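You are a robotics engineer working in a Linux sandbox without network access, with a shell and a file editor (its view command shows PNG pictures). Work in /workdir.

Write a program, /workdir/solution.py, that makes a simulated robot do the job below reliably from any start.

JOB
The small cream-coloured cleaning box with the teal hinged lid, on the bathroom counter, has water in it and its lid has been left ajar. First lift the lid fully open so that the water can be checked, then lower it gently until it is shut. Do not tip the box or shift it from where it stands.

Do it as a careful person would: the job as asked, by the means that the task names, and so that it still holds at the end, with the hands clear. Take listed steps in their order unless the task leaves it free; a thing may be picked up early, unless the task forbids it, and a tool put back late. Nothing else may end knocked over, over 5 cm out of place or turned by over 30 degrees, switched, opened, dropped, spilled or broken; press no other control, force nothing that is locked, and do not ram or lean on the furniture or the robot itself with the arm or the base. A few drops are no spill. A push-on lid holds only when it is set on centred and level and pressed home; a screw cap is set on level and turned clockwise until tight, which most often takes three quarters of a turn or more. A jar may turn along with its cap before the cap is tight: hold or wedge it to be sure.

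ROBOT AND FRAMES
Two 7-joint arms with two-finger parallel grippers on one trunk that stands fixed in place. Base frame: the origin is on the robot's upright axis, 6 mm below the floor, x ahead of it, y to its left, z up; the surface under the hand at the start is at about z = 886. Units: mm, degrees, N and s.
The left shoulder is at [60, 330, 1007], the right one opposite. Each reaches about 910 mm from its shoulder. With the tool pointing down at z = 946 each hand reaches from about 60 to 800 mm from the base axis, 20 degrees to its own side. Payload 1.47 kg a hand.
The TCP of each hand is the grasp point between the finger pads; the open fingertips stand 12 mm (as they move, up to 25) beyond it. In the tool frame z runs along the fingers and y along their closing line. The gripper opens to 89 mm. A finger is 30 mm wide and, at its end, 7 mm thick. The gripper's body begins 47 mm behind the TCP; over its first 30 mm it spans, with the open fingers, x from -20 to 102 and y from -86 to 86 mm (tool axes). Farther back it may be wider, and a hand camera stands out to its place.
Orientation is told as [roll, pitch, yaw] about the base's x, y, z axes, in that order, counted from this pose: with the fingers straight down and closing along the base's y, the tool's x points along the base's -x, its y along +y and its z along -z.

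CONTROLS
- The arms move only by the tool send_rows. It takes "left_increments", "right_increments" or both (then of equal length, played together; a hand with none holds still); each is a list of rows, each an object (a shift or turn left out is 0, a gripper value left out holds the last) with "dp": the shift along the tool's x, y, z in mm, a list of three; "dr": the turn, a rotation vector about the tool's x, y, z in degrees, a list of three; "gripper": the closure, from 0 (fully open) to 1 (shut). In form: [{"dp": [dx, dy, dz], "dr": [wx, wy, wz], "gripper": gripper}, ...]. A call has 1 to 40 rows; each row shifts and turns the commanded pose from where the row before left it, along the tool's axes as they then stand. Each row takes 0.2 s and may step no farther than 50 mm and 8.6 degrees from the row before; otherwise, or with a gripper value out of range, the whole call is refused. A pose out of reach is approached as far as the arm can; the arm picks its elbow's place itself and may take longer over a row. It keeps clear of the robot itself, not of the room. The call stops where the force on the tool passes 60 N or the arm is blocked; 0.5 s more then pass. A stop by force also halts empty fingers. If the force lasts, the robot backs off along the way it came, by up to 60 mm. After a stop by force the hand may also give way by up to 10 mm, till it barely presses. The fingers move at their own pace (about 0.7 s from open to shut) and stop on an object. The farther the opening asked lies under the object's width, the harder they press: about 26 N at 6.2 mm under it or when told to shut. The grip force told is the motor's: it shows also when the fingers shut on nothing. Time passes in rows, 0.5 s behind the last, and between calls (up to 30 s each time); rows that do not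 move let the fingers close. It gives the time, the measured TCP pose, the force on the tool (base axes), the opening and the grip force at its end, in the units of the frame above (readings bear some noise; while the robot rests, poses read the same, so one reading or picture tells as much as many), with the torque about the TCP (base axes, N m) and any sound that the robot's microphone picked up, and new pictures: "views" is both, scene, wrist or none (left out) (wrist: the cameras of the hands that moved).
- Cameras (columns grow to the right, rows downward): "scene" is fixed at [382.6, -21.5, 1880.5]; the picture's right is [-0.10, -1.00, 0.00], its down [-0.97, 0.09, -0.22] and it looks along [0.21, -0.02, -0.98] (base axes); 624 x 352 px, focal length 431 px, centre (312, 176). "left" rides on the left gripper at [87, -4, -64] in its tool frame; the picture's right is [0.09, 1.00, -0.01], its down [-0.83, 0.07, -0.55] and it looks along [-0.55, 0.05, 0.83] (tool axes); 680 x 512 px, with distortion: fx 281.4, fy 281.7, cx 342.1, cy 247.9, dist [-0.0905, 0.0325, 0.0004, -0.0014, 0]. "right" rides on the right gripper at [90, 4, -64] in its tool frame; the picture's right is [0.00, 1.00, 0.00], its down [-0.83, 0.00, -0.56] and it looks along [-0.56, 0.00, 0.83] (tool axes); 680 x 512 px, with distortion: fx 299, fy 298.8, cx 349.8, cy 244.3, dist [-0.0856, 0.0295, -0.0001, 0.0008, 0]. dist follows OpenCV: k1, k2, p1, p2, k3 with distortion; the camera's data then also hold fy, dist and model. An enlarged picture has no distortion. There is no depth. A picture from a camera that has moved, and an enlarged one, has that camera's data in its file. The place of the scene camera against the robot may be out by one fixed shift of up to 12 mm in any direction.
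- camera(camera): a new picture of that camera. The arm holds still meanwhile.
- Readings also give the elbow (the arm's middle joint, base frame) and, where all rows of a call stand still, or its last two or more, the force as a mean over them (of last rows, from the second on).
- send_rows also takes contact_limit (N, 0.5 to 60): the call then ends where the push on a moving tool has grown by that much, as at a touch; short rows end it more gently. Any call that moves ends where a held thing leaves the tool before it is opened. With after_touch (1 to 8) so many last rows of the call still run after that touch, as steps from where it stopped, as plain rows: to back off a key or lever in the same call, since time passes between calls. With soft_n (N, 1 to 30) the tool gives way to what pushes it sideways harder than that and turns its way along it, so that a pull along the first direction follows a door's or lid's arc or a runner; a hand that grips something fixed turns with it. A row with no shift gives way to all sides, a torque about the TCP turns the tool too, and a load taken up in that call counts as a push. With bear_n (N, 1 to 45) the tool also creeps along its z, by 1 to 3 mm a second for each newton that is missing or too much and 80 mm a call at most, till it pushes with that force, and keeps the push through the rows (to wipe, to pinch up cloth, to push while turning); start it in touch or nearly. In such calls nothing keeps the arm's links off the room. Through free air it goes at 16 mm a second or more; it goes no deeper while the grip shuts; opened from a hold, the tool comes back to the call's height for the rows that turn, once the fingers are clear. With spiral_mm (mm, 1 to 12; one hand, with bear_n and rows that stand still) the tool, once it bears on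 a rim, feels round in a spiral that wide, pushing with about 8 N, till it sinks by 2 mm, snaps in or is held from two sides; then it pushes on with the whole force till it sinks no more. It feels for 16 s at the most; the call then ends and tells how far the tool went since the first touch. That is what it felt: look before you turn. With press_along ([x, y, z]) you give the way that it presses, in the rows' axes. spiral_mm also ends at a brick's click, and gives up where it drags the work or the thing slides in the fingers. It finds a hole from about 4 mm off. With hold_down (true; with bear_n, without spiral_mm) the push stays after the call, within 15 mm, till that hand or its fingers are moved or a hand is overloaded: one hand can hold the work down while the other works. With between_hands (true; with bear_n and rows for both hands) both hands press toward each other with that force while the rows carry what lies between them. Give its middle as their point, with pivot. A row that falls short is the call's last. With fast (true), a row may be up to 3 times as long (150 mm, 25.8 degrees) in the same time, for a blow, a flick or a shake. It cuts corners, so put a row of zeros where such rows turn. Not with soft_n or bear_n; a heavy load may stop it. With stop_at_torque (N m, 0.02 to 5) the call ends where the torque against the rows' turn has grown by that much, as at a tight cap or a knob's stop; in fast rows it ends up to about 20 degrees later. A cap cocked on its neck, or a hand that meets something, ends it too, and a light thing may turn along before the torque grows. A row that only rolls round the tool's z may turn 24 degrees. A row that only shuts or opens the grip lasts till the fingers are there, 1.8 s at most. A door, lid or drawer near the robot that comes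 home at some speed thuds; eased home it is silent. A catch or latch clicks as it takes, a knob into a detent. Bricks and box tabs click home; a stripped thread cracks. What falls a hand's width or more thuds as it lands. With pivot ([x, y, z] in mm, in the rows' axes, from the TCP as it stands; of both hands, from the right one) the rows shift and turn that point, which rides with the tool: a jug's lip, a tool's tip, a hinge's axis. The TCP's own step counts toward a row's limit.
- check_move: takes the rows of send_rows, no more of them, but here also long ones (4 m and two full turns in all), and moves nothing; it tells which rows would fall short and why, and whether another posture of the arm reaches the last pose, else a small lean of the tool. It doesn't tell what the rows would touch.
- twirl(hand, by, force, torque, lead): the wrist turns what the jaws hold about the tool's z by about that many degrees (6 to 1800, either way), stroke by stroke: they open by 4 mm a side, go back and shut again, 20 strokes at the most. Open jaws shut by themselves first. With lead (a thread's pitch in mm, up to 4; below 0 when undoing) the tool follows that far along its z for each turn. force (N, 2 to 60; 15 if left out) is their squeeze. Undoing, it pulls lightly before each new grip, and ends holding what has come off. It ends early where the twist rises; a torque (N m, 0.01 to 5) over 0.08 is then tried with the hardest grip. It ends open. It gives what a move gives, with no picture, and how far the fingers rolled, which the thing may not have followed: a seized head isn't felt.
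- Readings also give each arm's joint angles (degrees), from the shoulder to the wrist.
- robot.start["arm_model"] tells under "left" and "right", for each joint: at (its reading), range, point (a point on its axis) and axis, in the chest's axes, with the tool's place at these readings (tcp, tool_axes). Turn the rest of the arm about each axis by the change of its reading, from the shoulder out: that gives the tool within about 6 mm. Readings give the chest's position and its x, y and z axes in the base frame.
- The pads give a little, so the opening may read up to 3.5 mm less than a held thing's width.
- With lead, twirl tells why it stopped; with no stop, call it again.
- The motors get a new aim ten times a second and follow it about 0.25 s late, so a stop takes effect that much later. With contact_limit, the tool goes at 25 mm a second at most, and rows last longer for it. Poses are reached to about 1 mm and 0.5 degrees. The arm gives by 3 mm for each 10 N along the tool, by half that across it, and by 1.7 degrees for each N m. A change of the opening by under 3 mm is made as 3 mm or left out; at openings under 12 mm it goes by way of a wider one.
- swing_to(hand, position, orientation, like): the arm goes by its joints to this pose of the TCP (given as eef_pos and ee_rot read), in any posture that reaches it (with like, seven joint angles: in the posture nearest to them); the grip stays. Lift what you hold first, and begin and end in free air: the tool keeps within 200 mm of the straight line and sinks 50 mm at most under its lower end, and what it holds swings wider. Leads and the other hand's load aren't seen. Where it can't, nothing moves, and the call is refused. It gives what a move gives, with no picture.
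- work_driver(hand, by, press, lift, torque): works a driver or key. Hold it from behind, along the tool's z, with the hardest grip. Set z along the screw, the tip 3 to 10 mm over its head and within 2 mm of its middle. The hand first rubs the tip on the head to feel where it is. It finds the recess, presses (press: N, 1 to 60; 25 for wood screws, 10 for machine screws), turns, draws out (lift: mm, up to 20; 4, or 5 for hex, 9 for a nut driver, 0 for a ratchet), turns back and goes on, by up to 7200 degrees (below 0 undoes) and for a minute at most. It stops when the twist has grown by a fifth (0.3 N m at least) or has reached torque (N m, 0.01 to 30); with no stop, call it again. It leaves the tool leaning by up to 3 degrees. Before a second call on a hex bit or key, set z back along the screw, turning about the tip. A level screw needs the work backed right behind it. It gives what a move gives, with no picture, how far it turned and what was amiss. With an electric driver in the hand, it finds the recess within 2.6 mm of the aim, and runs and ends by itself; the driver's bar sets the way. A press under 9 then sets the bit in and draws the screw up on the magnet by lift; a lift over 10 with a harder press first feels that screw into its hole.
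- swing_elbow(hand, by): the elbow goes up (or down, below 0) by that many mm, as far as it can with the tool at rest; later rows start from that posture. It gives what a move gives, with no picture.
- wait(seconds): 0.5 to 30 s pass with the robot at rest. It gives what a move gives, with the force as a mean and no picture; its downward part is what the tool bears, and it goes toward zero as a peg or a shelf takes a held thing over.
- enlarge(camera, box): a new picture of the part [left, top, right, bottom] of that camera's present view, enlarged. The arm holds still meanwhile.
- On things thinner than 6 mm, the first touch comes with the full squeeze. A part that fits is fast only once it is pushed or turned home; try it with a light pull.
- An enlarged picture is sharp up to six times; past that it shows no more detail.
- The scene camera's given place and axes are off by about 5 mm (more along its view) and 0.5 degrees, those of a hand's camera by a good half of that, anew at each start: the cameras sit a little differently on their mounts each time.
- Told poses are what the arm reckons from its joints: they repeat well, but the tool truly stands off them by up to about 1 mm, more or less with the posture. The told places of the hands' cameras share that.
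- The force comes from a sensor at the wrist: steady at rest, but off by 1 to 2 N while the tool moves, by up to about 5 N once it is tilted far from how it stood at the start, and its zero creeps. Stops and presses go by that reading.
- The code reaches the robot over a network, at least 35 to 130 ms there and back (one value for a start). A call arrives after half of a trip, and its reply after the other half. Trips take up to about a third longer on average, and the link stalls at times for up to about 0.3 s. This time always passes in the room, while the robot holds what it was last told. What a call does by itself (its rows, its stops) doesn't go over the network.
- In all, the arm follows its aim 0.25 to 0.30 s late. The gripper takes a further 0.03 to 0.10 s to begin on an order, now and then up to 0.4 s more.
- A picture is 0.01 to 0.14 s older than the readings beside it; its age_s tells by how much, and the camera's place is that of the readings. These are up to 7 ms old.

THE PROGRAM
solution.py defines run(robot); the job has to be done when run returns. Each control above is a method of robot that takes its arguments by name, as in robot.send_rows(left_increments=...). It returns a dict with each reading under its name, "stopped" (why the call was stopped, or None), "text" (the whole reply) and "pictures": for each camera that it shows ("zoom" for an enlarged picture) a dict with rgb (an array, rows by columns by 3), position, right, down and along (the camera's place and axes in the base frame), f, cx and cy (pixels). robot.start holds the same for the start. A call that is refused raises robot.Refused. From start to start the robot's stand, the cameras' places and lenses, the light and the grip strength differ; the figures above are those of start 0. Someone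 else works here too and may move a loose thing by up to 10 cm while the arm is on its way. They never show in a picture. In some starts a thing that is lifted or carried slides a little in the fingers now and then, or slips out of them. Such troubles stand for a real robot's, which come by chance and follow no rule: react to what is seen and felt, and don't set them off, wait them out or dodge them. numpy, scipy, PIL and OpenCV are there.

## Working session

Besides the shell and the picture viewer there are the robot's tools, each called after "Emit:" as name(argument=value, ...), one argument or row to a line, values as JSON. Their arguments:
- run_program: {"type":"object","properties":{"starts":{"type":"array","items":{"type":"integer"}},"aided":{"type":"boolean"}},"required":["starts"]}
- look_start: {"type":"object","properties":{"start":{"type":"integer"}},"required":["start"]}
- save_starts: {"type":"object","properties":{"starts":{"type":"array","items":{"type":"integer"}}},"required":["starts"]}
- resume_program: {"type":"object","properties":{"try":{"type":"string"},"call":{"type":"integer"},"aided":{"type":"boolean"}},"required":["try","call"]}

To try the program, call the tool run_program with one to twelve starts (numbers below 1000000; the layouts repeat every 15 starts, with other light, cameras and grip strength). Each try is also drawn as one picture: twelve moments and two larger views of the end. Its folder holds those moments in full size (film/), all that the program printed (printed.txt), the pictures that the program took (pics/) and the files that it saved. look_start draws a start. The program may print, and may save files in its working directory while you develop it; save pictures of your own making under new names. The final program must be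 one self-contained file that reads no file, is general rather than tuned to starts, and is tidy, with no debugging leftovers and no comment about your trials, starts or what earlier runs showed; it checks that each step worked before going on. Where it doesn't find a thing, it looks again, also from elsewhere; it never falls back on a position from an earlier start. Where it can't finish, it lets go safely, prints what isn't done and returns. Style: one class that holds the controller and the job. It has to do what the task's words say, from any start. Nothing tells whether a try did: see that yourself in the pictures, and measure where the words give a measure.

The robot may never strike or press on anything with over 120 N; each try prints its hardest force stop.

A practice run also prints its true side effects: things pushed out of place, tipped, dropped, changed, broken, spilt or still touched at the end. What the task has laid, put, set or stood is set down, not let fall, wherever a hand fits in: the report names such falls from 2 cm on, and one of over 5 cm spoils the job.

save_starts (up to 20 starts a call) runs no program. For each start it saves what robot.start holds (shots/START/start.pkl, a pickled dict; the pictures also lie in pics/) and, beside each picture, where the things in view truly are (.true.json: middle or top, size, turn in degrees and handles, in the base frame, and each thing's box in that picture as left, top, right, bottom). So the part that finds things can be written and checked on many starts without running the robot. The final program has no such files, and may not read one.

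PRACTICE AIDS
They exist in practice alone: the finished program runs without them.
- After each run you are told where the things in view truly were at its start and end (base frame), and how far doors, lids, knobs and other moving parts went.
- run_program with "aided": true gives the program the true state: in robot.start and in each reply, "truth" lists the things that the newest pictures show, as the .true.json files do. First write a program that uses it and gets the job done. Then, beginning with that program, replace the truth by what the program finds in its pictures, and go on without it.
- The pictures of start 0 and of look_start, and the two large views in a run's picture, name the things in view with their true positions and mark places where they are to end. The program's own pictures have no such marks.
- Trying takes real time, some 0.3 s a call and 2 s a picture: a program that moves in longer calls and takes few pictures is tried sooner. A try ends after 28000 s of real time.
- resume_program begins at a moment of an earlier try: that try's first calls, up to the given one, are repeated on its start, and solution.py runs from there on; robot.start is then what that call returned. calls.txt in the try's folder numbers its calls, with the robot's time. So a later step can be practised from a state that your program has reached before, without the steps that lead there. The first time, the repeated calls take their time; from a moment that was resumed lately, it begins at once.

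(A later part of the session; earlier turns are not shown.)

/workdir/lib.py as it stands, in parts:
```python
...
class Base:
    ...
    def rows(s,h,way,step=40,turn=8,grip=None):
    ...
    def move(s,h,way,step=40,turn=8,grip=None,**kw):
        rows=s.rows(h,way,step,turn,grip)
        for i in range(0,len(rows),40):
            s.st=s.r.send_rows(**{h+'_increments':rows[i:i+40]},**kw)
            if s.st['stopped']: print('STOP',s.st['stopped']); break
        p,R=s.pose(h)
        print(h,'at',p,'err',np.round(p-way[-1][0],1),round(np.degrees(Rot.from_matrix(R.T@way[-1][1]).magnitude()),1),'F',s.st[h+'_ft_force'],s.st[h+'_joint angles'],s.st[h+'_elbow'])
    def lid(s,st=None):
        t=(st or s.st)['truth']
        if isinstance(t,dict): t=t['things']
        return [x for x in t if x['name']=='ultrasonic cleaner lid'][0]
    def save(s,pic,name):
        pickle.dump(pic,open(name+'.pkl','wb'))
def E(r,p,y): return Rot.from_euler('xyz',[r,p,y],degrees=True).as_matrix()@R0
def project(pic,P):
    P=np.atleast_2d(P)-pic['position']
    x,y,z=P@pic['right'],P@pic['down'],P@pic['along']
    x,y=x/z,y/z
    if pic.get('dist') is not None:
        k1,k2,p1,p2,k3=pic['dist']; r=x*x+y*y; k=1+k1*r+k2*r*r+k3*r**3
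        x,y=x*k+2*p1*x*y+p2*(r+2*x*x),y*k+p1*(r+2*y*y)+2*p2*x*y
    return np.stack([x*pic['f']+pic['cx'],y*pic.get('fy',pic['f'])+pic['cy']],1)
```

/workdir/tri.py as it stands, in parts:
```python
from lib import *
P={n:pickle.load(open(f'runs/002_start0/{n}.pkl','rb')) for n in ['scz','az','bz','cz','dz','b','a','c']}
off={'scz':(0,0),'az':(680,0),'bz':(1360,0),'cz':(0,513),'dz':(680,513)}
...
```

```bash
cd /workdir; grep '##' runs/006_start0/printed.txt; grep -v '##' runs/006_start0/printed.txt | cut -c1-90
```

```text
   ## 98 (98.0, [706.0, -45.0, 1127.0], [690.0, -44.0, 997.0]) [([603.0, -41.0, 938.0], 0, [886.0, 991.0])] [-0.99, -0.62, 1.02] [-17.5, -0.4, 118.6] []
   ## 98.5 (98.0, [706.0, -45.0, 1127.0], [690.0, -44.0, 997.0]) [([603.0, -41.0, 938.0], 0, [886.0, 991.0])] [-4.26, -1.55, 1.15] [-17.3, 0.1, 118.6] []
   ## 99 (98.0, [709.0, -45.0, 1126.0], [691.0, -44.0, 997.0]) [([603.0, -41.0, 939.0], 1, [886.0, 993.0])] [-5.56, -1.99, 2.22] [-14.4, 0.2, 118.5] []
   ## 99.5 (98.0, [710.0, -45.0, 1126.0], [692.0, -44.0, 997.0]) [([603.0, -41.0, 939.0], 1, [886.0, 993.0])] [-5.53, -1.99, 2.29] [-14.0, -0.1, 118.5] []
   ## 100 (98.0, [711.0, -45.0, 1126.0], [692.0, -44.0, 997.0]) [([604.0, -41.0, 940.0], 1, [886.0, 994.0])] [-5.58, -1.81, 2.23] [-12.4, 0.0, 118.3] []
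   ## 101 (98.0, [713.0, -45.0, 1126.0], [693.0, -44.0, 997.0]) [([604.0, -41.0, 941.0], 2, [886.0, 996.0])] [-5.39, -1.67, 3.07] [-10.8, 0.3, 118.1] []
   ## 102 (98.0, [715.0, -45.0, 1126.0], [694.0, -44.0, 997.0]) [([605.0, -41.0, 941.0], 2, [886.0, 997.0])] [-5.32, -1.4, 2.83] [-9.1, 0.1, 118.1] []
   ## 104 (98.0, [719.0, -45.0, 1125.0], [696.0, -44.0, 996.0]) [([606.0, -41.0, 943.0], 3, [886.0, 1000.0])] [-5.23, -0.85, 3.92] [-5.1, -0.1, 117.6] []
   ## 90 (98.0, [706.0, -45.0, 1127.0], [690.0, -44.0, 997.0]) [([603.0, -41.0, 938.0], 0, [886.0, 991.0])] [-0.62, -0.84, 0.91] [-30.8, -0.7, 115.9] []
   ## behind (98.0, [706.0, -45.0, 1127.0], [690.0, -44.0, 997.0]) [([603.0, -41.0, 938.0], 0, [886.0, 991.0])] [-0.64, -0.98, 1.03] [35.6, 0.4, 149.2] []
   ## 100 (98.0, [706.0, -45.0, 1127.0], [690.0, -44.0, 997.0]) [([603.0, -41.0, 938.0], 0, [886.0, 991.0])] [-0.64, -0.97, 1.07] [32.6, 0.6, 146.5] []
   ## 98 (98.0, [706.0, -45.0, 1127.0], [690.0, -44.0, 997.0]) [([603.0, -41.0, 938.0], 0, [886.0, 991.0])] [-0.71, -0.97, 1.01] [27.8, -0.3, 147.0] []
   ## 96 (96.7, [703.0, -45.0, 1127.0], [690.0, -44.0, 997.0]) [([603.0, -41.0, 938.0], 0, [886.0, 991.0])] [-0.28, -0.86, 2.35] [22.3, 0.1, 148.7] []
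   ## 94 (93.9, [697.0, -44.0, 1127.0], [690.0, -44.0, 997.0]) [([603.0, -41.0, 938.0], 0, [886.0, 991.0])] [-0.62, -0.94, 0.95] [17.6, 0.3, 148.0] []
   ## 90 (90.5, [689.0, -44.0, 1128.0], [690.0, -44.0, 997.0]) [([603.0, -41.0, 938.0], 0, [886.0, 991.0])] [-0.53, -1.07, 1.22] [8.9, -0.1, 148.8] []
   ## 80 (80.0, [665.0, -43.0, 1125.0], [690.0, -44.0, 997.0]) [([603.0, -41.0, 938.0], 0, [886.0, 991.0])] [-0.52, -0.91, 0.98] [-15.1, -0.5, 146.6] []
   ## 70 (69.7, [643.0, -42.0, 1119.0], [690.0, -44.0, 997.0]) [([603.0, -41.0, 938.0], 0, [886.0, 991.0])] [-0.58, -1.0, 1.01] [-38.0, 0.2, 140.7] []
   ## 60 (59.8, [622.0, -41.0, 1109.0], [690.0, -44.0, 997.0]) [([603.0, -41.0, 938.0], 0, [886.0, 991.0])] [-0.64, -1.07, 0.94] [-59.6, 0.4, 130.8] []
   ## 50 (49.5, [604.0, -41.0, 1095.0], [690.0, -44.0, 997.0]) [([603.0, -41.0, 938.0], 0, [886.0, 991.0])] [-0.71, -0.94, 0.81] [-78.0, -0.6, 116.7] []
   ## 45 (44.2, [595.0, -40.0, 1086.0], [690.0, -44.0, 997.0]) [([603.0, -41.0, 938.0], 0, [886.0, 991.0])] [-0.68, -0.94, 0.99] [-88.1, 0.2, 109.2] []
   ## 40 (39.5, [588.0, -40.0, 1078.0], [690.0, -44.0, 997.0]) [([603.0, -41.0, 938.0], 0, [886.0, 991.0])] [-0.81, -0.89, 0.99] [-93.3, -0.1, 101.2] []
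   ## 30 (29.3, [575.0, -39.0, 1059.0], [690.0, -44.0, 997.0]) [([603.0, -41.0, 938.0], 0, [886.0, 991.0])] [-0.69, -0.92, 0.98] [-104.6, 0.4, 84.4] []
   ## 20 (19.6, [566.0, -39.0, 1039.0], [690.0, -44.0, 997.0]) [([603.0, -41.0, 938.0], 0, [886.0, 991.0])] [-0.59, -0.88, 0.98] [-112.9, -0.3, 67.1] []
   ## 15 (14.6, [563.0, -39.0, 1028.0], [690.0, -44.0, 997.0]) [([603.0, -41.0, 938.0], 0, [886.0, 991.0])] [-0.69, -0.87, 1.01] [-116.0, 0.1, 57.5] []
   ## 10 (9.5, [561.0, -39.0, 1016.0], [690.0, -44.0, 997.0]) [([603.0, -41.0, 938.0], 0, [886.0, 991.0])] [-0.65, -0.83, 0.93] [-118.9, 0.0, 47.9] []
   ## 6 (5.7, [560.0, -39.0, 1008.0], [690.0, -44.0, 997.0]) [([603.0, -41.0, 938.0], 0, [886.0, 991.0])] [-0.67, -0.8, 0.94] [-119.1, 0.2, 40.6] []
   ## 4 (3.1, [559.0, -39.0, 1002.0], [690.0, -44.0, 997.0]) [([603.0, -41.0, 938.0], 0, [886.0, 991.0])] [-0.71, -0.89, 1.08] [-120.2, -0.5, 35.4] []
   ## 2 (1.5, [559.0, -39.0, 998.0], [690.0, -44.0, 997.0]) [([603.0, -41.0, 938.0], 0, [886.0, 991.0])] [-0.75, -0.94, 0.94] [-119.8, 0.2, 32.1] []
   ## 1 (0.5, [559.0, -39.0, 996.0], [690.0, -44.0, 997.0]) [([603.0, -41.0, 938.0], 0, [886.0, 991.0])] [-0.71, -0.93, 1.01] [-120.0, 0.0, 30.1] []
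   ## 0 (0.0, [559.0, -39.0, 995.0], [690.0, -44.0, 997.0]) [([603.0, -41.0, 938.0], 0, [886.0, 991.0])] [-0.73, -0.89, 0.92] [-120.3, 0.1, 29.1] []
   ## -0.5 (-0.0, [559.0, -39.0, 995.0], [690.0, -44.0, 997.0]) [([603.0, -41.0, 938.0], 0, [886.0, 991.0])] [-0.74, -1.24, 3.77] [-120.1, 0.4, 28.7] []
   ## -1 (-0.0, [559.0, -39.0, 995.0], [690.0, -44.0, 997.0]) [([603.0, -41.0, 938.0], 0, [886.0, 991.0])] [-1.17, -0.88, 6.3] [-120.2, 0.3, 28.7] []
   ## -1.5 (-0.0, [559.0, -39.0, 995.0], [690.0, -44.0, 997.0]) [([603.0, -41.0, 938.0], 0, [886.0, 991.0])] [-1.84, -1.49, 9.77] [-120.1, 0.2, 28.6] []
   ## 10 (-0.0, [559.0, -39.0, 995.0], [690.0, -44.0, 997.0]) [([603.0, -41.0, 938.0], 0, [886.0, 991.0])] [-0.73, -0.85, 0.89] [-118.3, -0.4, 40.7] []
right at [ 672.4  -43.6 1115.7] err [-1.  -0.3  0.2] 0.4 F [-0.9, -0.6, 1.0] [50.9, 13.7, 
right at [ 672.9  -43.2 1115.5] err [-1.4  0.2  0.1] 0.4 F [-5.6, -2.5, 1.4] [50.9, 13.7, 
right at [ 675.6  -43.2 1115.5] err [0.3 0.2 0.2] 0.2 F [-5.7, -2.2, 2.2] [50.6, 14.3, -23
right at [ 675.9  -43.5 1115.5] err [-0.4 -0.   0.3] 0.2 F [-5.6, -2.0, 2.1] [50.5, 14.4, 
right at [ 677.5  -43.5 1115.3] err [ 0.3 -0.   0.2] 0.4 F [-5.5, -1.7, 2.2] [50.1, 14.5, 
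right at [ 679.1  -43.2 1115.1] err [-0.1  0.4  0.3] 0.3 F [-5.0, -0.8, 3.2] [50.2, 15.0, 
right at [ 681.   -43.5 1115. ] err [-0.1  0.1  0.5] 0.1 F [-5.4, -1.4, 3.1] [49.7, 15.3, 
right at [ 685.   -43.9 1114.6] err [ 0.1 -0.1  0.9] 0.2 F [-5.2, -0.9, 4.0] [49.2, 15.9, 
right at [ 659.   -43.3 1112.8] err [ 1.3 -0.6 -3.3] 0.3 F [-0.7, -0.6, 1.0] [52.0, 11.4, 
right at [ 725.7  -45.3 1145.3] err [-0.2  0.1  0. ] 0.3 F [-0.7, -0.8, 1.0] [43.1, 23.5, 
right at [ 722.4  -44.7 1143.7] err [0.3 0.6 0. ] 0.2 F [-0.6, -0.9, 1.2] [43.5, 22.7, -20
right at [ 717.8  -45.6 1144. ] err [ 0.4 -0.5 -0.4] 0.3 F [-0.6, -1.2, 1.0] [44.1, 21.8, 
right at [ 712.2  -44.8 1145.9] err [-0.5  0.1  0.9] 0.2 F [-0.6, -0.8, 1.7] [44.5, 20.6, 
right at [ 707.4  -44.3 1144.7] err [-0.6  0.4 -0.7] 0.2 F [-0.1, -0.8, 1.9] [45.0, 19.7, 
right at [ 698.9  -44.7 1146. ] err [ 0.4 -0.4  0.3] 0.3 F [-0.3, -0.8, 1.5] [46.0, 18.1, 
right at [ 674.7  -43.7 1143.7] err [-0.2 -0.3  0. ] 0.3 F [-0.4, -0.8, 1.1] [48.4, 13.7, 
right at [ 651.6  -42.1 1137.6] err [-0.4  0.4  0.1] 0.2 F [-0.4, -0.9, 1.1] [50.2, 9.5, -
right at [ 630.2  -40.9 1127.9] err [-0.3  0.7  0.4] 0.2 F [-0.6, -1.1, 0.9] [51.7, 6.1, -
right at [ 611.2  -41.4 1113.7] err [ 0.1 -0.6 -0.2] 0.4 F [-0.8, -0.8, 0.7] [52.6, 3.1, -
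right at [ 601.9  -40.2 1106.2] err [-0.5  0.3  0.3] 0.3 F [-0.5, -0.9, 1.0] [53.0, 1.9, -
right at [ 596.6  -40.2 1098.2] err [0.2 0.1 0.3] 0.2 F [-0.8, -0.9, 1.1] [53.2, 1.5, -18.
right at [ 585.   -39.9 1081.6] err [-0.2 -0.1 -0.2] 0.3 F [-0.8, -0.9, 1.2] [53.3, 0.1, -
right at [ 577.1  -39.7 1063.8] err [ 0.3 -0.2 -0.1] 0.2 F [-0.6, -0.8, 1.1] [53.3, -0.1, 
right at [ 574.1  -39.4 1054.4] err [ 0.2 -0.  -0.1] 0.2 F [-0.7, -1.1, 1.0] [53.3, -0.1, 
right at [ 571.2  -39.4 1044.8] err [-0.5 -0.1 -0.1] 0.3 F [-0.6, -0.8, 0.9] [53.0, -0.1, 
right at [ 571.   -39.1 1037.3] err [0.4 0.1 0.2] 0.2 F [-0.7, -0.9, 0.8] [52.9, 0.5, -17.
right at [ 569.9  -39.7 1032.1] err [-0.4 -0.5 -1.1] 0.2 F [-0.4, -0.8, 1.0] [52.9, 0.7, -
right at [ 570.3  -39.  1028.9] err [ 0.2  0.2 -0.3] 0.2 F [-0.7, -0.9, 0.9] [52.8, 1.0, -
right at [ 570.   -39.2 1026.9] err [-0.   0.  -0.4] 0.2 F [-0.5, -1.0, 1.0] [52.8, 1.2, -
right at [ 569.9  -39.2 1026. ] err [-0.1  0.   0.7] 0.5 F [-0.7, -0.9, 0.9] [52.6, 0.9, -
right at [ 570.   -38.8 1025.7] err [-0.   0.4  1.4] 0.2 F [-0.9, -1.5, 4.0] [52.7, 1.2, -
right at [ 569.9  -38.9 1025.7] err [-0.1  0.3  2.4] 0.3 F [-1.2, -0.8, 6.3] [52.7, 1.2, -
right at [ 570.   -39.  1025.6] err [-0.1  0.2  3.3] 0.6 F [-1.9, -1.4, 9.9] [52.4, 1.0, -
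right at [ 571.8  -39.7 1037.9] err [ 0.1 -0.4 -7. ] 0.5 F [-0.5, -1.0, 1.0] [52.4, 0.6, -
```

```bash
cd /workdir; cat > calib.py <<'E'
from lib import *
import json,glob,re
from PIL import Image
from scipy.optimize import least_squares
from scipy.ndimage import map_coordinates
def load(f):
    p=json.load(open(f.replace('.png','.json')))
    for k in('position','right','down','along'): p[k]=np.array(p[k])
    p['rgb']=np.array(Image.open(f).convert('RGB')); return p
views=[(pickle.load(open(f'runs/002_start0/{n}.pkl','rb')),25.) for n in ['az','bz','cz']]
for run in ['005_start0','006_start0']:
    ang=[float(re.search(r'\((-?[\d.]+),',l).group(1)) for l in open(f'runs/{run}/printed.txt') if '##' in l]
    fs=sorted(glob.glob(f'runs/{run}/pics/*_right.png'))[-len(ang):]
    print(run,len(ang),len(fs))
    for i,(f,a) in enumerate(zip(fs,ang)):
        if run[2]=='5' and i in(0,12,14,18) or run[2]=='6' and i in (8,9,21,23,25,28,30,33): views.append((load(f),a))
H0=np.array([690,-44,997.])
names='r0 r1 w n0 n1 t1 tw tn0 tn1 dx0 dx1 dy0 dy1 dz bx by br bz0 bz1 yaw cx cy cz ca cb cc'.split()
x0=np.array([0,124,97,-4,0,137,25,-5,1,-160,-135,1,54,-65,-149,-55,12,-66,-62,-2.2,0,0,0,0,0,0.])
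sig=np.array([3,3,3,.5,.5,3,3,1,1,5,5,5,5,3,.5,.5,2,1,.5,.3,4,4,4,.4,.4,.4])
def parts(x,th):
    d=dict(zip(names,x)); t=np.radians(th); L=np.array([[-np.cos(t),0,np.sin(t)],[0,1,0],[np.sin(t),0,np.cos(t)]])
    bx=lambda a,b,c:np.array([[i,j,k] for i in a for j in b for k in c])
    a=np.linspace(0,2*np.pi,16,endpoint=False)
    P=[bx((d['r0'],d['r1']),(-d['w'],d['w']),(d['n0'],d['n1']))@L,bx((d['r1'],d['t1']),(-d['tw'],d['tw']),(d['tn0'],d['tn1']))@L,
       bx((d['dx0'],d['dx1']),(d['dy0'],d['dy1']),(d['dz'],)),np.array([[d['bx']+d['br']*np.cos(u),d['by']+d['br']*np.sin(u),z] for u in a for z in(d['bz0'],d['bz1'])])]
    B=Rot.from_euler('z',d['yaw'],degrees=True).as_matrix()
    return [p@B.T+H0 for p in P]
def cam(pic,x):
    A=np.stack([pic['right'],pic['down'],pic['along']],1); q=dict(pic); q['position']=pic['position']+A@x[-6:-3]
    A=A@Rot.from_rotvec(np.radians(x[-3:])).as_matrix(); q['right'],q['down'],q['along']=A.T; return q
def maps(pic):
    f=cv2.GaussianBlur(pic['rgb'].astype(np.float32),(0,0),.8); k=np.median(f[...,1]/(f[...,0]+1))
    return f[...,1]-k*f[...,0], -f[...,0]*.5
M=[maps(p) for p,_ in views]
x=x0.copy()
for W in (10,8,5,4,3,3):
    obs=[]
    for vi,(pic,th) in enumerate(views):
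        c=cam(pic,x); P=parts(x,th); U=[project(c,p) for p in P]; hull=[cv2.convexHull(u.astype(np.float32),returnPoints=False)[:,0] for u in U]
        for k in range(4):
            Wt=[];N=[]
            if ((P[k]-c['position'])@c['along']).min()<30: continue
            for i,j in zip(hull[k],np.roll(hull[k],-1)):
                ln=np.linalg.norm(U[k][i]-U[k][j]); n=int(min(ln,600)/5+.7)
                for s in (np.arange(n)+.5)/max(n,1):
                    w=np.zeros(len(P[k])); w[i]=1-s; w[j]=s; X=w@P[k]; u=project(c,X)[0]; tg=project(c,X+.01*(P[k][j]-P[k][i]))[0]-u; tg/=np.linalg.norm(tg)
                    if k<2 and cv2.pointPolygonTest(U[1-k][hull[1-k]].astype(np.float32),tuple(map(float,u)),True)>-3: continue
                    if not(12<u[0]<668 and 12<u[1]<500): continue
                    Wt.append(w);N.append([tg[1],-tg[0]])
            if not Wt: continue
            Wt=np.array(Wt);N=np.array(N);u=project(c,Wt@P[k]); s=np.arange(-W,W+.01,.25)
            g=lambda o:map_coordinates(M[vi][k==2],(u[:,None]+N[:,None]*(s+o)[None,:,None]).transpose(2,0,1)[::-1],order=1)
            G=g(-1)-g(1); b=G.argmax(1); ok=(G.max(1)>6)&(b>0)&(b<len(s)-1)
            obs.append((vi,k,Wt[ok],N[ok],(u+N*s[b][:,None])[ok]))
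    def res(x):
        C=[(cam(p,x),parts(x,t)) for p,t in views]
        return np.concatenate([((project(C[vi][0],Wt@C[vi][1][k])-f)*N).sum(1) for vi,k,Wt,N,f in obs if len(Wt)]+[(x-x0)/sig*.3]*30)
    r=least_squares(res,x,loss='cauchy',f_scale=.7); x=r.x; print(W,len(r.fun),np.median(abs(r.fun)))
print({n:round(float(v),1) for n,v in zip(names,x)})
Wd=Image.new('RGB',(680*3,513*3))
for q,vi in enumerate([0,1,2,3,5,8,9,12,14]):
    im=views[vi][0]['rgb'].copy(); c=cam(views[vi][0],x); P=parts(x,views[vi][1])
    for v,k,Wt,N,f in obs:
        if v==vi and len(Wt):
            for u in project(c,Wt@P[k]): cv2.circle(im,tuple(np.round(u).astype(int).tolist()),1,(255,0,0),-1)
    Wd.paste(Image.fromarray(im).rotate(180),(680*(q%3),513*(q//3)))
Wd.save('m1.png')
E
time python3 calib.py
```

```text
005_start0 19 19
006_start0 34 34
10 2982 0.43921599732206884
8 3964 0.421223891075862
5 3816 0.3945015094077263
4 3813 0.35481440742415765
3 3768 0.3467675797526132
3 3750 0.33673588900362855
{'r0': 2.1, 'r1': 119.9, 'w': 98.7, 'n0': -4.9, 'n1': 1.4, 't1': 133.6, 'tw': 24.5, 'tn0': -3.8, 'tn1': -0.2, 'dx0': -161.0, 'dx1': -144.7, 'dy0': 5.2, 'dy1': 54.5, 'dz': -64.4, 'bx': -149.9, 'by': -54.8, 'br': 10.4, 'bz0': -66.5, 'bz1': -62.1, 'yaw': -2.4, 'cx': 2.1, 'cy': -2.9, 'cz': -8.1, 'ca': 0.2, 'cb': 0.1, 'cc': -0.1}
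real	0m11.568s
user	0m18.095s
sys	0m0.176s
```

View /workdir/m1.png

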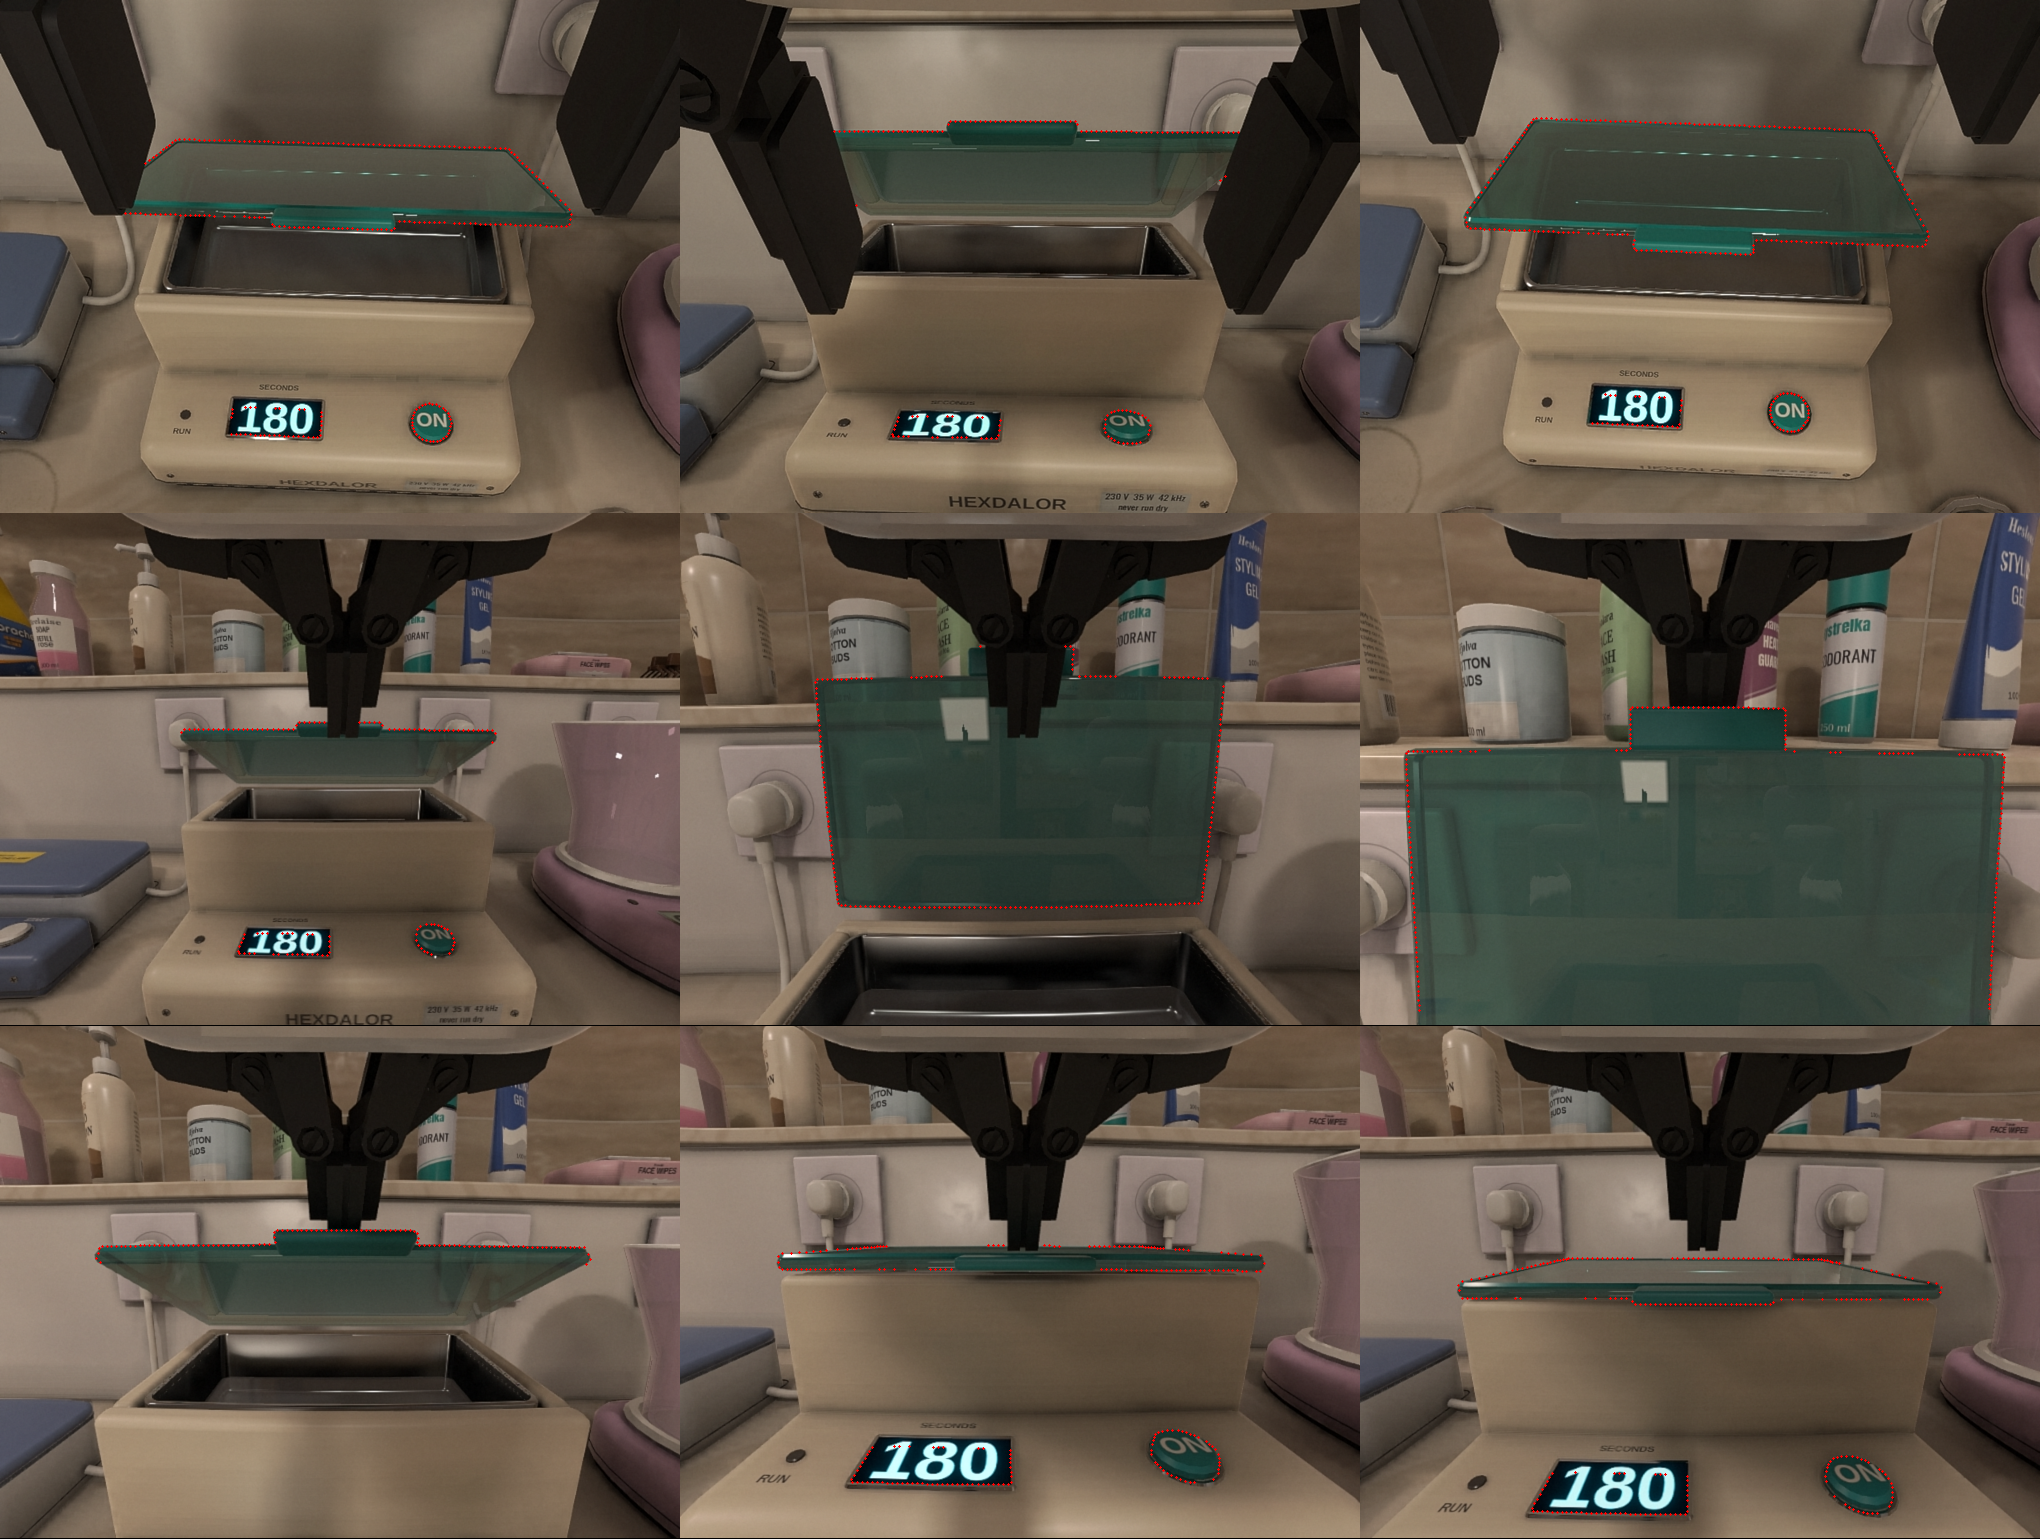

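```bash
cd /workdir; python3 - <<'E'
s=open('calib.py').read()
s=s.replace("return f[...,1]-k*f[...,0], -f[...,0]*.5","n=int(6*pic['f']/max(60,(H0+[-150,30,-65]-pic['position'])@pic['along']))|1\n    return f[...,1]-k*f[...,0], -.5*cv2.morphologyEx(f[...,0].copy(),cv2.MORPH_OPEN,np.ones((n,n),np.uint8))")
s=s.replace("(u[:,None]+N","(u[:,None]-.5+N")
open('calib.py','w').write(s)
E
python3 calib.py
cat > e5.py <<'E'
def run(robot):
    s=Base(robot)
    L=s.lid(); print(L)
    H=np.array(L['pivot']); yaw=np.degrees(np.arctan2(-L['axis'][0],L['axis'][1])); B=Rot.from_euler('z',yaw,degrees=True).as_matrix()
    h='left' if H[1]>0 else 'right'; o='right' if h=='left' else 'left'; sg=1 if h=='left' else -1
    def tcp(x,z,p): return H+B@np.array([x,0,z]),E(0,p-90,yaw)
    def shot(n):
        pic=robot.camera(camera=h)['pictures'][h]; pic['L']=L; s.save(pic,n)
    s.move(o,[(np.array([300,-sg*330,1260.]),E(0,0,0))])
    s.move(h,[tcp(-225,205,78)],grip=1); shot('v1')
    s.move(h,[tcp(-210,75,43)]); shot('v2')
    for p in (55,50,45,40,35):
        r=robot.check_move(**{h+'_increments':s.rows(h,[tcp(36,165,p)],4000,300)}); print(p,{k:v for k,v in r.items() if k!='truth'})
E
cat lib.py e5.py > solution.py
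```

```text
005_start0 19 19
006_start0 34 34
10 2875 0.4006697362934791
8 4074 0.4101252258007212
5 3980 0.3938642255054034
4 3977 0.3979017005418612
3 3961 0.35923786938625096
3 3964 0.3616417785294626
{'r0': 2.0, 'r1': 120.0, 'w': 98.8, 'n0': -5.0, 'n1': 1.3, 't1': 133.5, 'tw': 24.5, 'tn0': -4.0, 'tn1': -0.2, 'dx0': -160.8, 'dx1': -139.3, 'dy0': 5.1, 'dy1': 54.7, 'dz': -64.9, 'bx': -150.0, 'by': -54.9, 'br': 10.4, 'bz0': -66.6, 'bz1': -62.2, 'yaw': -2.4, 'cx': 2.0, 'cy': -3.1, 'cz': -8.3, 'ca': 0.2, 'cb': 0.1, 'cc': -0.1}
```

Emit:
run_program(
  starts=[3],
  aided=true,
)

```text
start 3: the program ran to its end; ended at 7 s after 10 calls; force stops 0; side effects: none; picture: runs/007_start3/film.png
truly, at the start (base frame, mm): ultrasonic cleaner lid middle [707.0, -11.0, 1024.0], turned to 25.0 degrees (shut 0.0, open 98.0); spectacles middle [518.0, -30.0, 909.0], turned -54.0 degrees; hand cream tube middle [533.0, 161.0, 971.0], turned 179.0 degrees; ultrasonic cleaner start button middle [617.0, -67.0, 935.0], slid to -0.0 (shut 0.0, open 3.0); silver bangle middle [577.0, -168.0, 892.0], turned 1.0 degrees; tablet middle [548.0, -288.0, 894.0], turned -139.0 degrees; tablet middle [570.0, -275.0, 894.0], turned -31.0 degrees; pill dish middle [564.0, -286.0, 894.0], turned -31.0 degrees; tablet middle [570.0, -299.0, 894.0], turned 77.0 degrees; facial steamer switch middle [639.0, -286.0, 933.0], slid to 0.0 (shut 0.0, open 12.0)
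truly, at the end (base frame, mm): ultrasonic cleaner lid middle [707.0, -11.0, 1024.0], turned to 25.0 degrees (shut 0.0, open 98.0); ultrasonic cleaner start button middle [617.0, -67.0, 935.0], slid to -0.0 (shut 0.0, open 3.0); spectacles middle [518.0, -30.0, 909.0], turned -54.0 degrees; ultrasonic cleaner middle [677.0, -11.0, 941.0], turned -89.0 degrees; dental retainer middle [536.0, 79.0, 893.0], turned -34.0 degrees; hand cream tube middle [533.0, 161.0, 971.0], turned 179.0 degrees; silver bangle middle [577.0, -168.0, 892.0], turned 1.0 degrees; ultraviolet steriliser start button middle [629.0, 203.0, 920.0], slid to -0.0 (shut 0.0, open 3.0); ultrasonic cleaner plug middle [815.0, -149.0, 1043.0], turned -89.0 degrees; ultrasonic cleaner cord middle [780.0, -145.0, 931.0]; ultraviolet steriliser plug middle [809.0, 161.0, 1043.0], turned -89.0 degrees; ultraviolet steriliser cord middle [772.0, 157.0, 930.0]; facial steamer switch middle [639.0, -286.0, 933.0], slid to 0.0 (shut 0.0, open 12.0); tablet middle [570.0, -275.0, 894.0], turned -31.0 degrees; pill dish middle [564.0, -286.0, 894.0], turned -31.0 degrees; tablet middle [548.0, -288.0, 894.0], turned -139.0 degrees
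truly, parts that move: ultrasonic cleaner lid turns from 0 (shut) to 98 (open) degrees: 25 at the start, 25 to 25 on the way, 25 at the end; ultrasonic cleaner start button slides from 0 (shut) to 3 (open) mm: -0 at the start, -0 to -0 on the way, -0 at the end; facial steamer switch slides from 0 (shut) to 12 (open) mm: 0 at the start, 0 to 0 on the way, 0 at the end; face wash bottle flip lid turns from 0 (shut) to 150 (open) degrees: -0 at the start, -0 to -0 on the way, -0 at the end; ultraviolet steriliser start button slides from 0 (shut) to 3 (open) mm: -0 at the start, -0 to -0 on the way, -0 at the end
{'name': 'ultrasonic cleaner lid', 'centre': [707.0, -11.0, 1024.0], 'handles': [[645.0, -12.0, 1053.0]], 'moves': 'turns', 'axis': [-0.02, 1.0, 0.0], 'pivot': [765.0, -10.0, 999.0], 'now': 25.0, 'shut_open': [0.0, 98.0]}
left at [ 300.1  329.1 1260. ] err [ 0.1 -0.9  0. ] 0.1 F [0.1, 0.0, -0.1] [35.8, -34.3, -16.7, 94.5, -10.6, 118.1, -163.1] [-31.3, 415.1, 1276.9]
right at [ 540.3  -14.4 1202.1] err [ 0.3  0.1 -1.9] 0.3 F [0.5, 0.8, 0.0] [57.1, 22.0, -32.6, 54.7, 6.3, 95.8, -152.4] [166.0, -219.0, 1261.9]
right at [ 555.6  -14.3 1075.4] err [ 0.6 -0.1  1.4] 0.2 F [0.2, -0.1, 0.5] [69.5, -2.5, -30.3, 117.2, -51.9, 36.3, -107.3] [96.1, -309.2, 1302.1]
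55 {'stopped': None, 'text': 'right hand would fall short: row 1 (row 1: the arm is stretched; short by 39.0 mm and 2.0 degrees; no clear posture reaches the last pose from here; it does with the tool turned by [18.0, -21.0, 12.0] degrees about the base axes)', 'right hand would fall short': 'row 1 (row 1: the arm is stretched; short by 39.0 mm and 2.0 degrees; no clear posture reaches the last pose from here; it does with the tool turned by [18.0, -21.0, 12.0] degrees about the base axes)', 'pictures': {}}
50 {'stopped': None, 'text': 'right hand would fall short: row 1 (row 1: the arm is stretched; short by 23.0 mm and 1.0 degrees; no clear posture reaches the last pose from here; it does with the tool turned by [17.0, -21.0, 14.0] degrees about the base axes)', 'right hand would fall short': 'row 1 (row 1: the arm is stretched; short by 23.0 mm and 1.0 degrees; no clear posture reaches the last pose from here; it does with the tool turned by [17.0, -21.0, 14.0] degrees about the base axes)', 'pictures': {}}
45 {'stopped': None, 'text': 'right hand would fall short: row 1 (row 1: the arm is stretched; short by 6.0 mm and 0.0 degrees; no clear posture reaches the last pose from here; it does with the tool turned by [15.0, -21.0, 15.0] degrees about the base axes)', 'right hand would fall short': 'row 1 (row 1: the arm is stretched; short by 6.0 mm and 0.0 degrees; no clear posture reaches the last pose from here; it does with the tool turned by [15.0, -21.0, 15.0] degrees about the base axes)', 'pictures': {}}
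40 {'stopped': None, 'text': 'every row is in reach', 'every row is in reach': '', 'pictures': {}}
35 {'stopped': None, 'text': 'every row is in reach', 'every row is in reach': '', 'pictures': {}}
```

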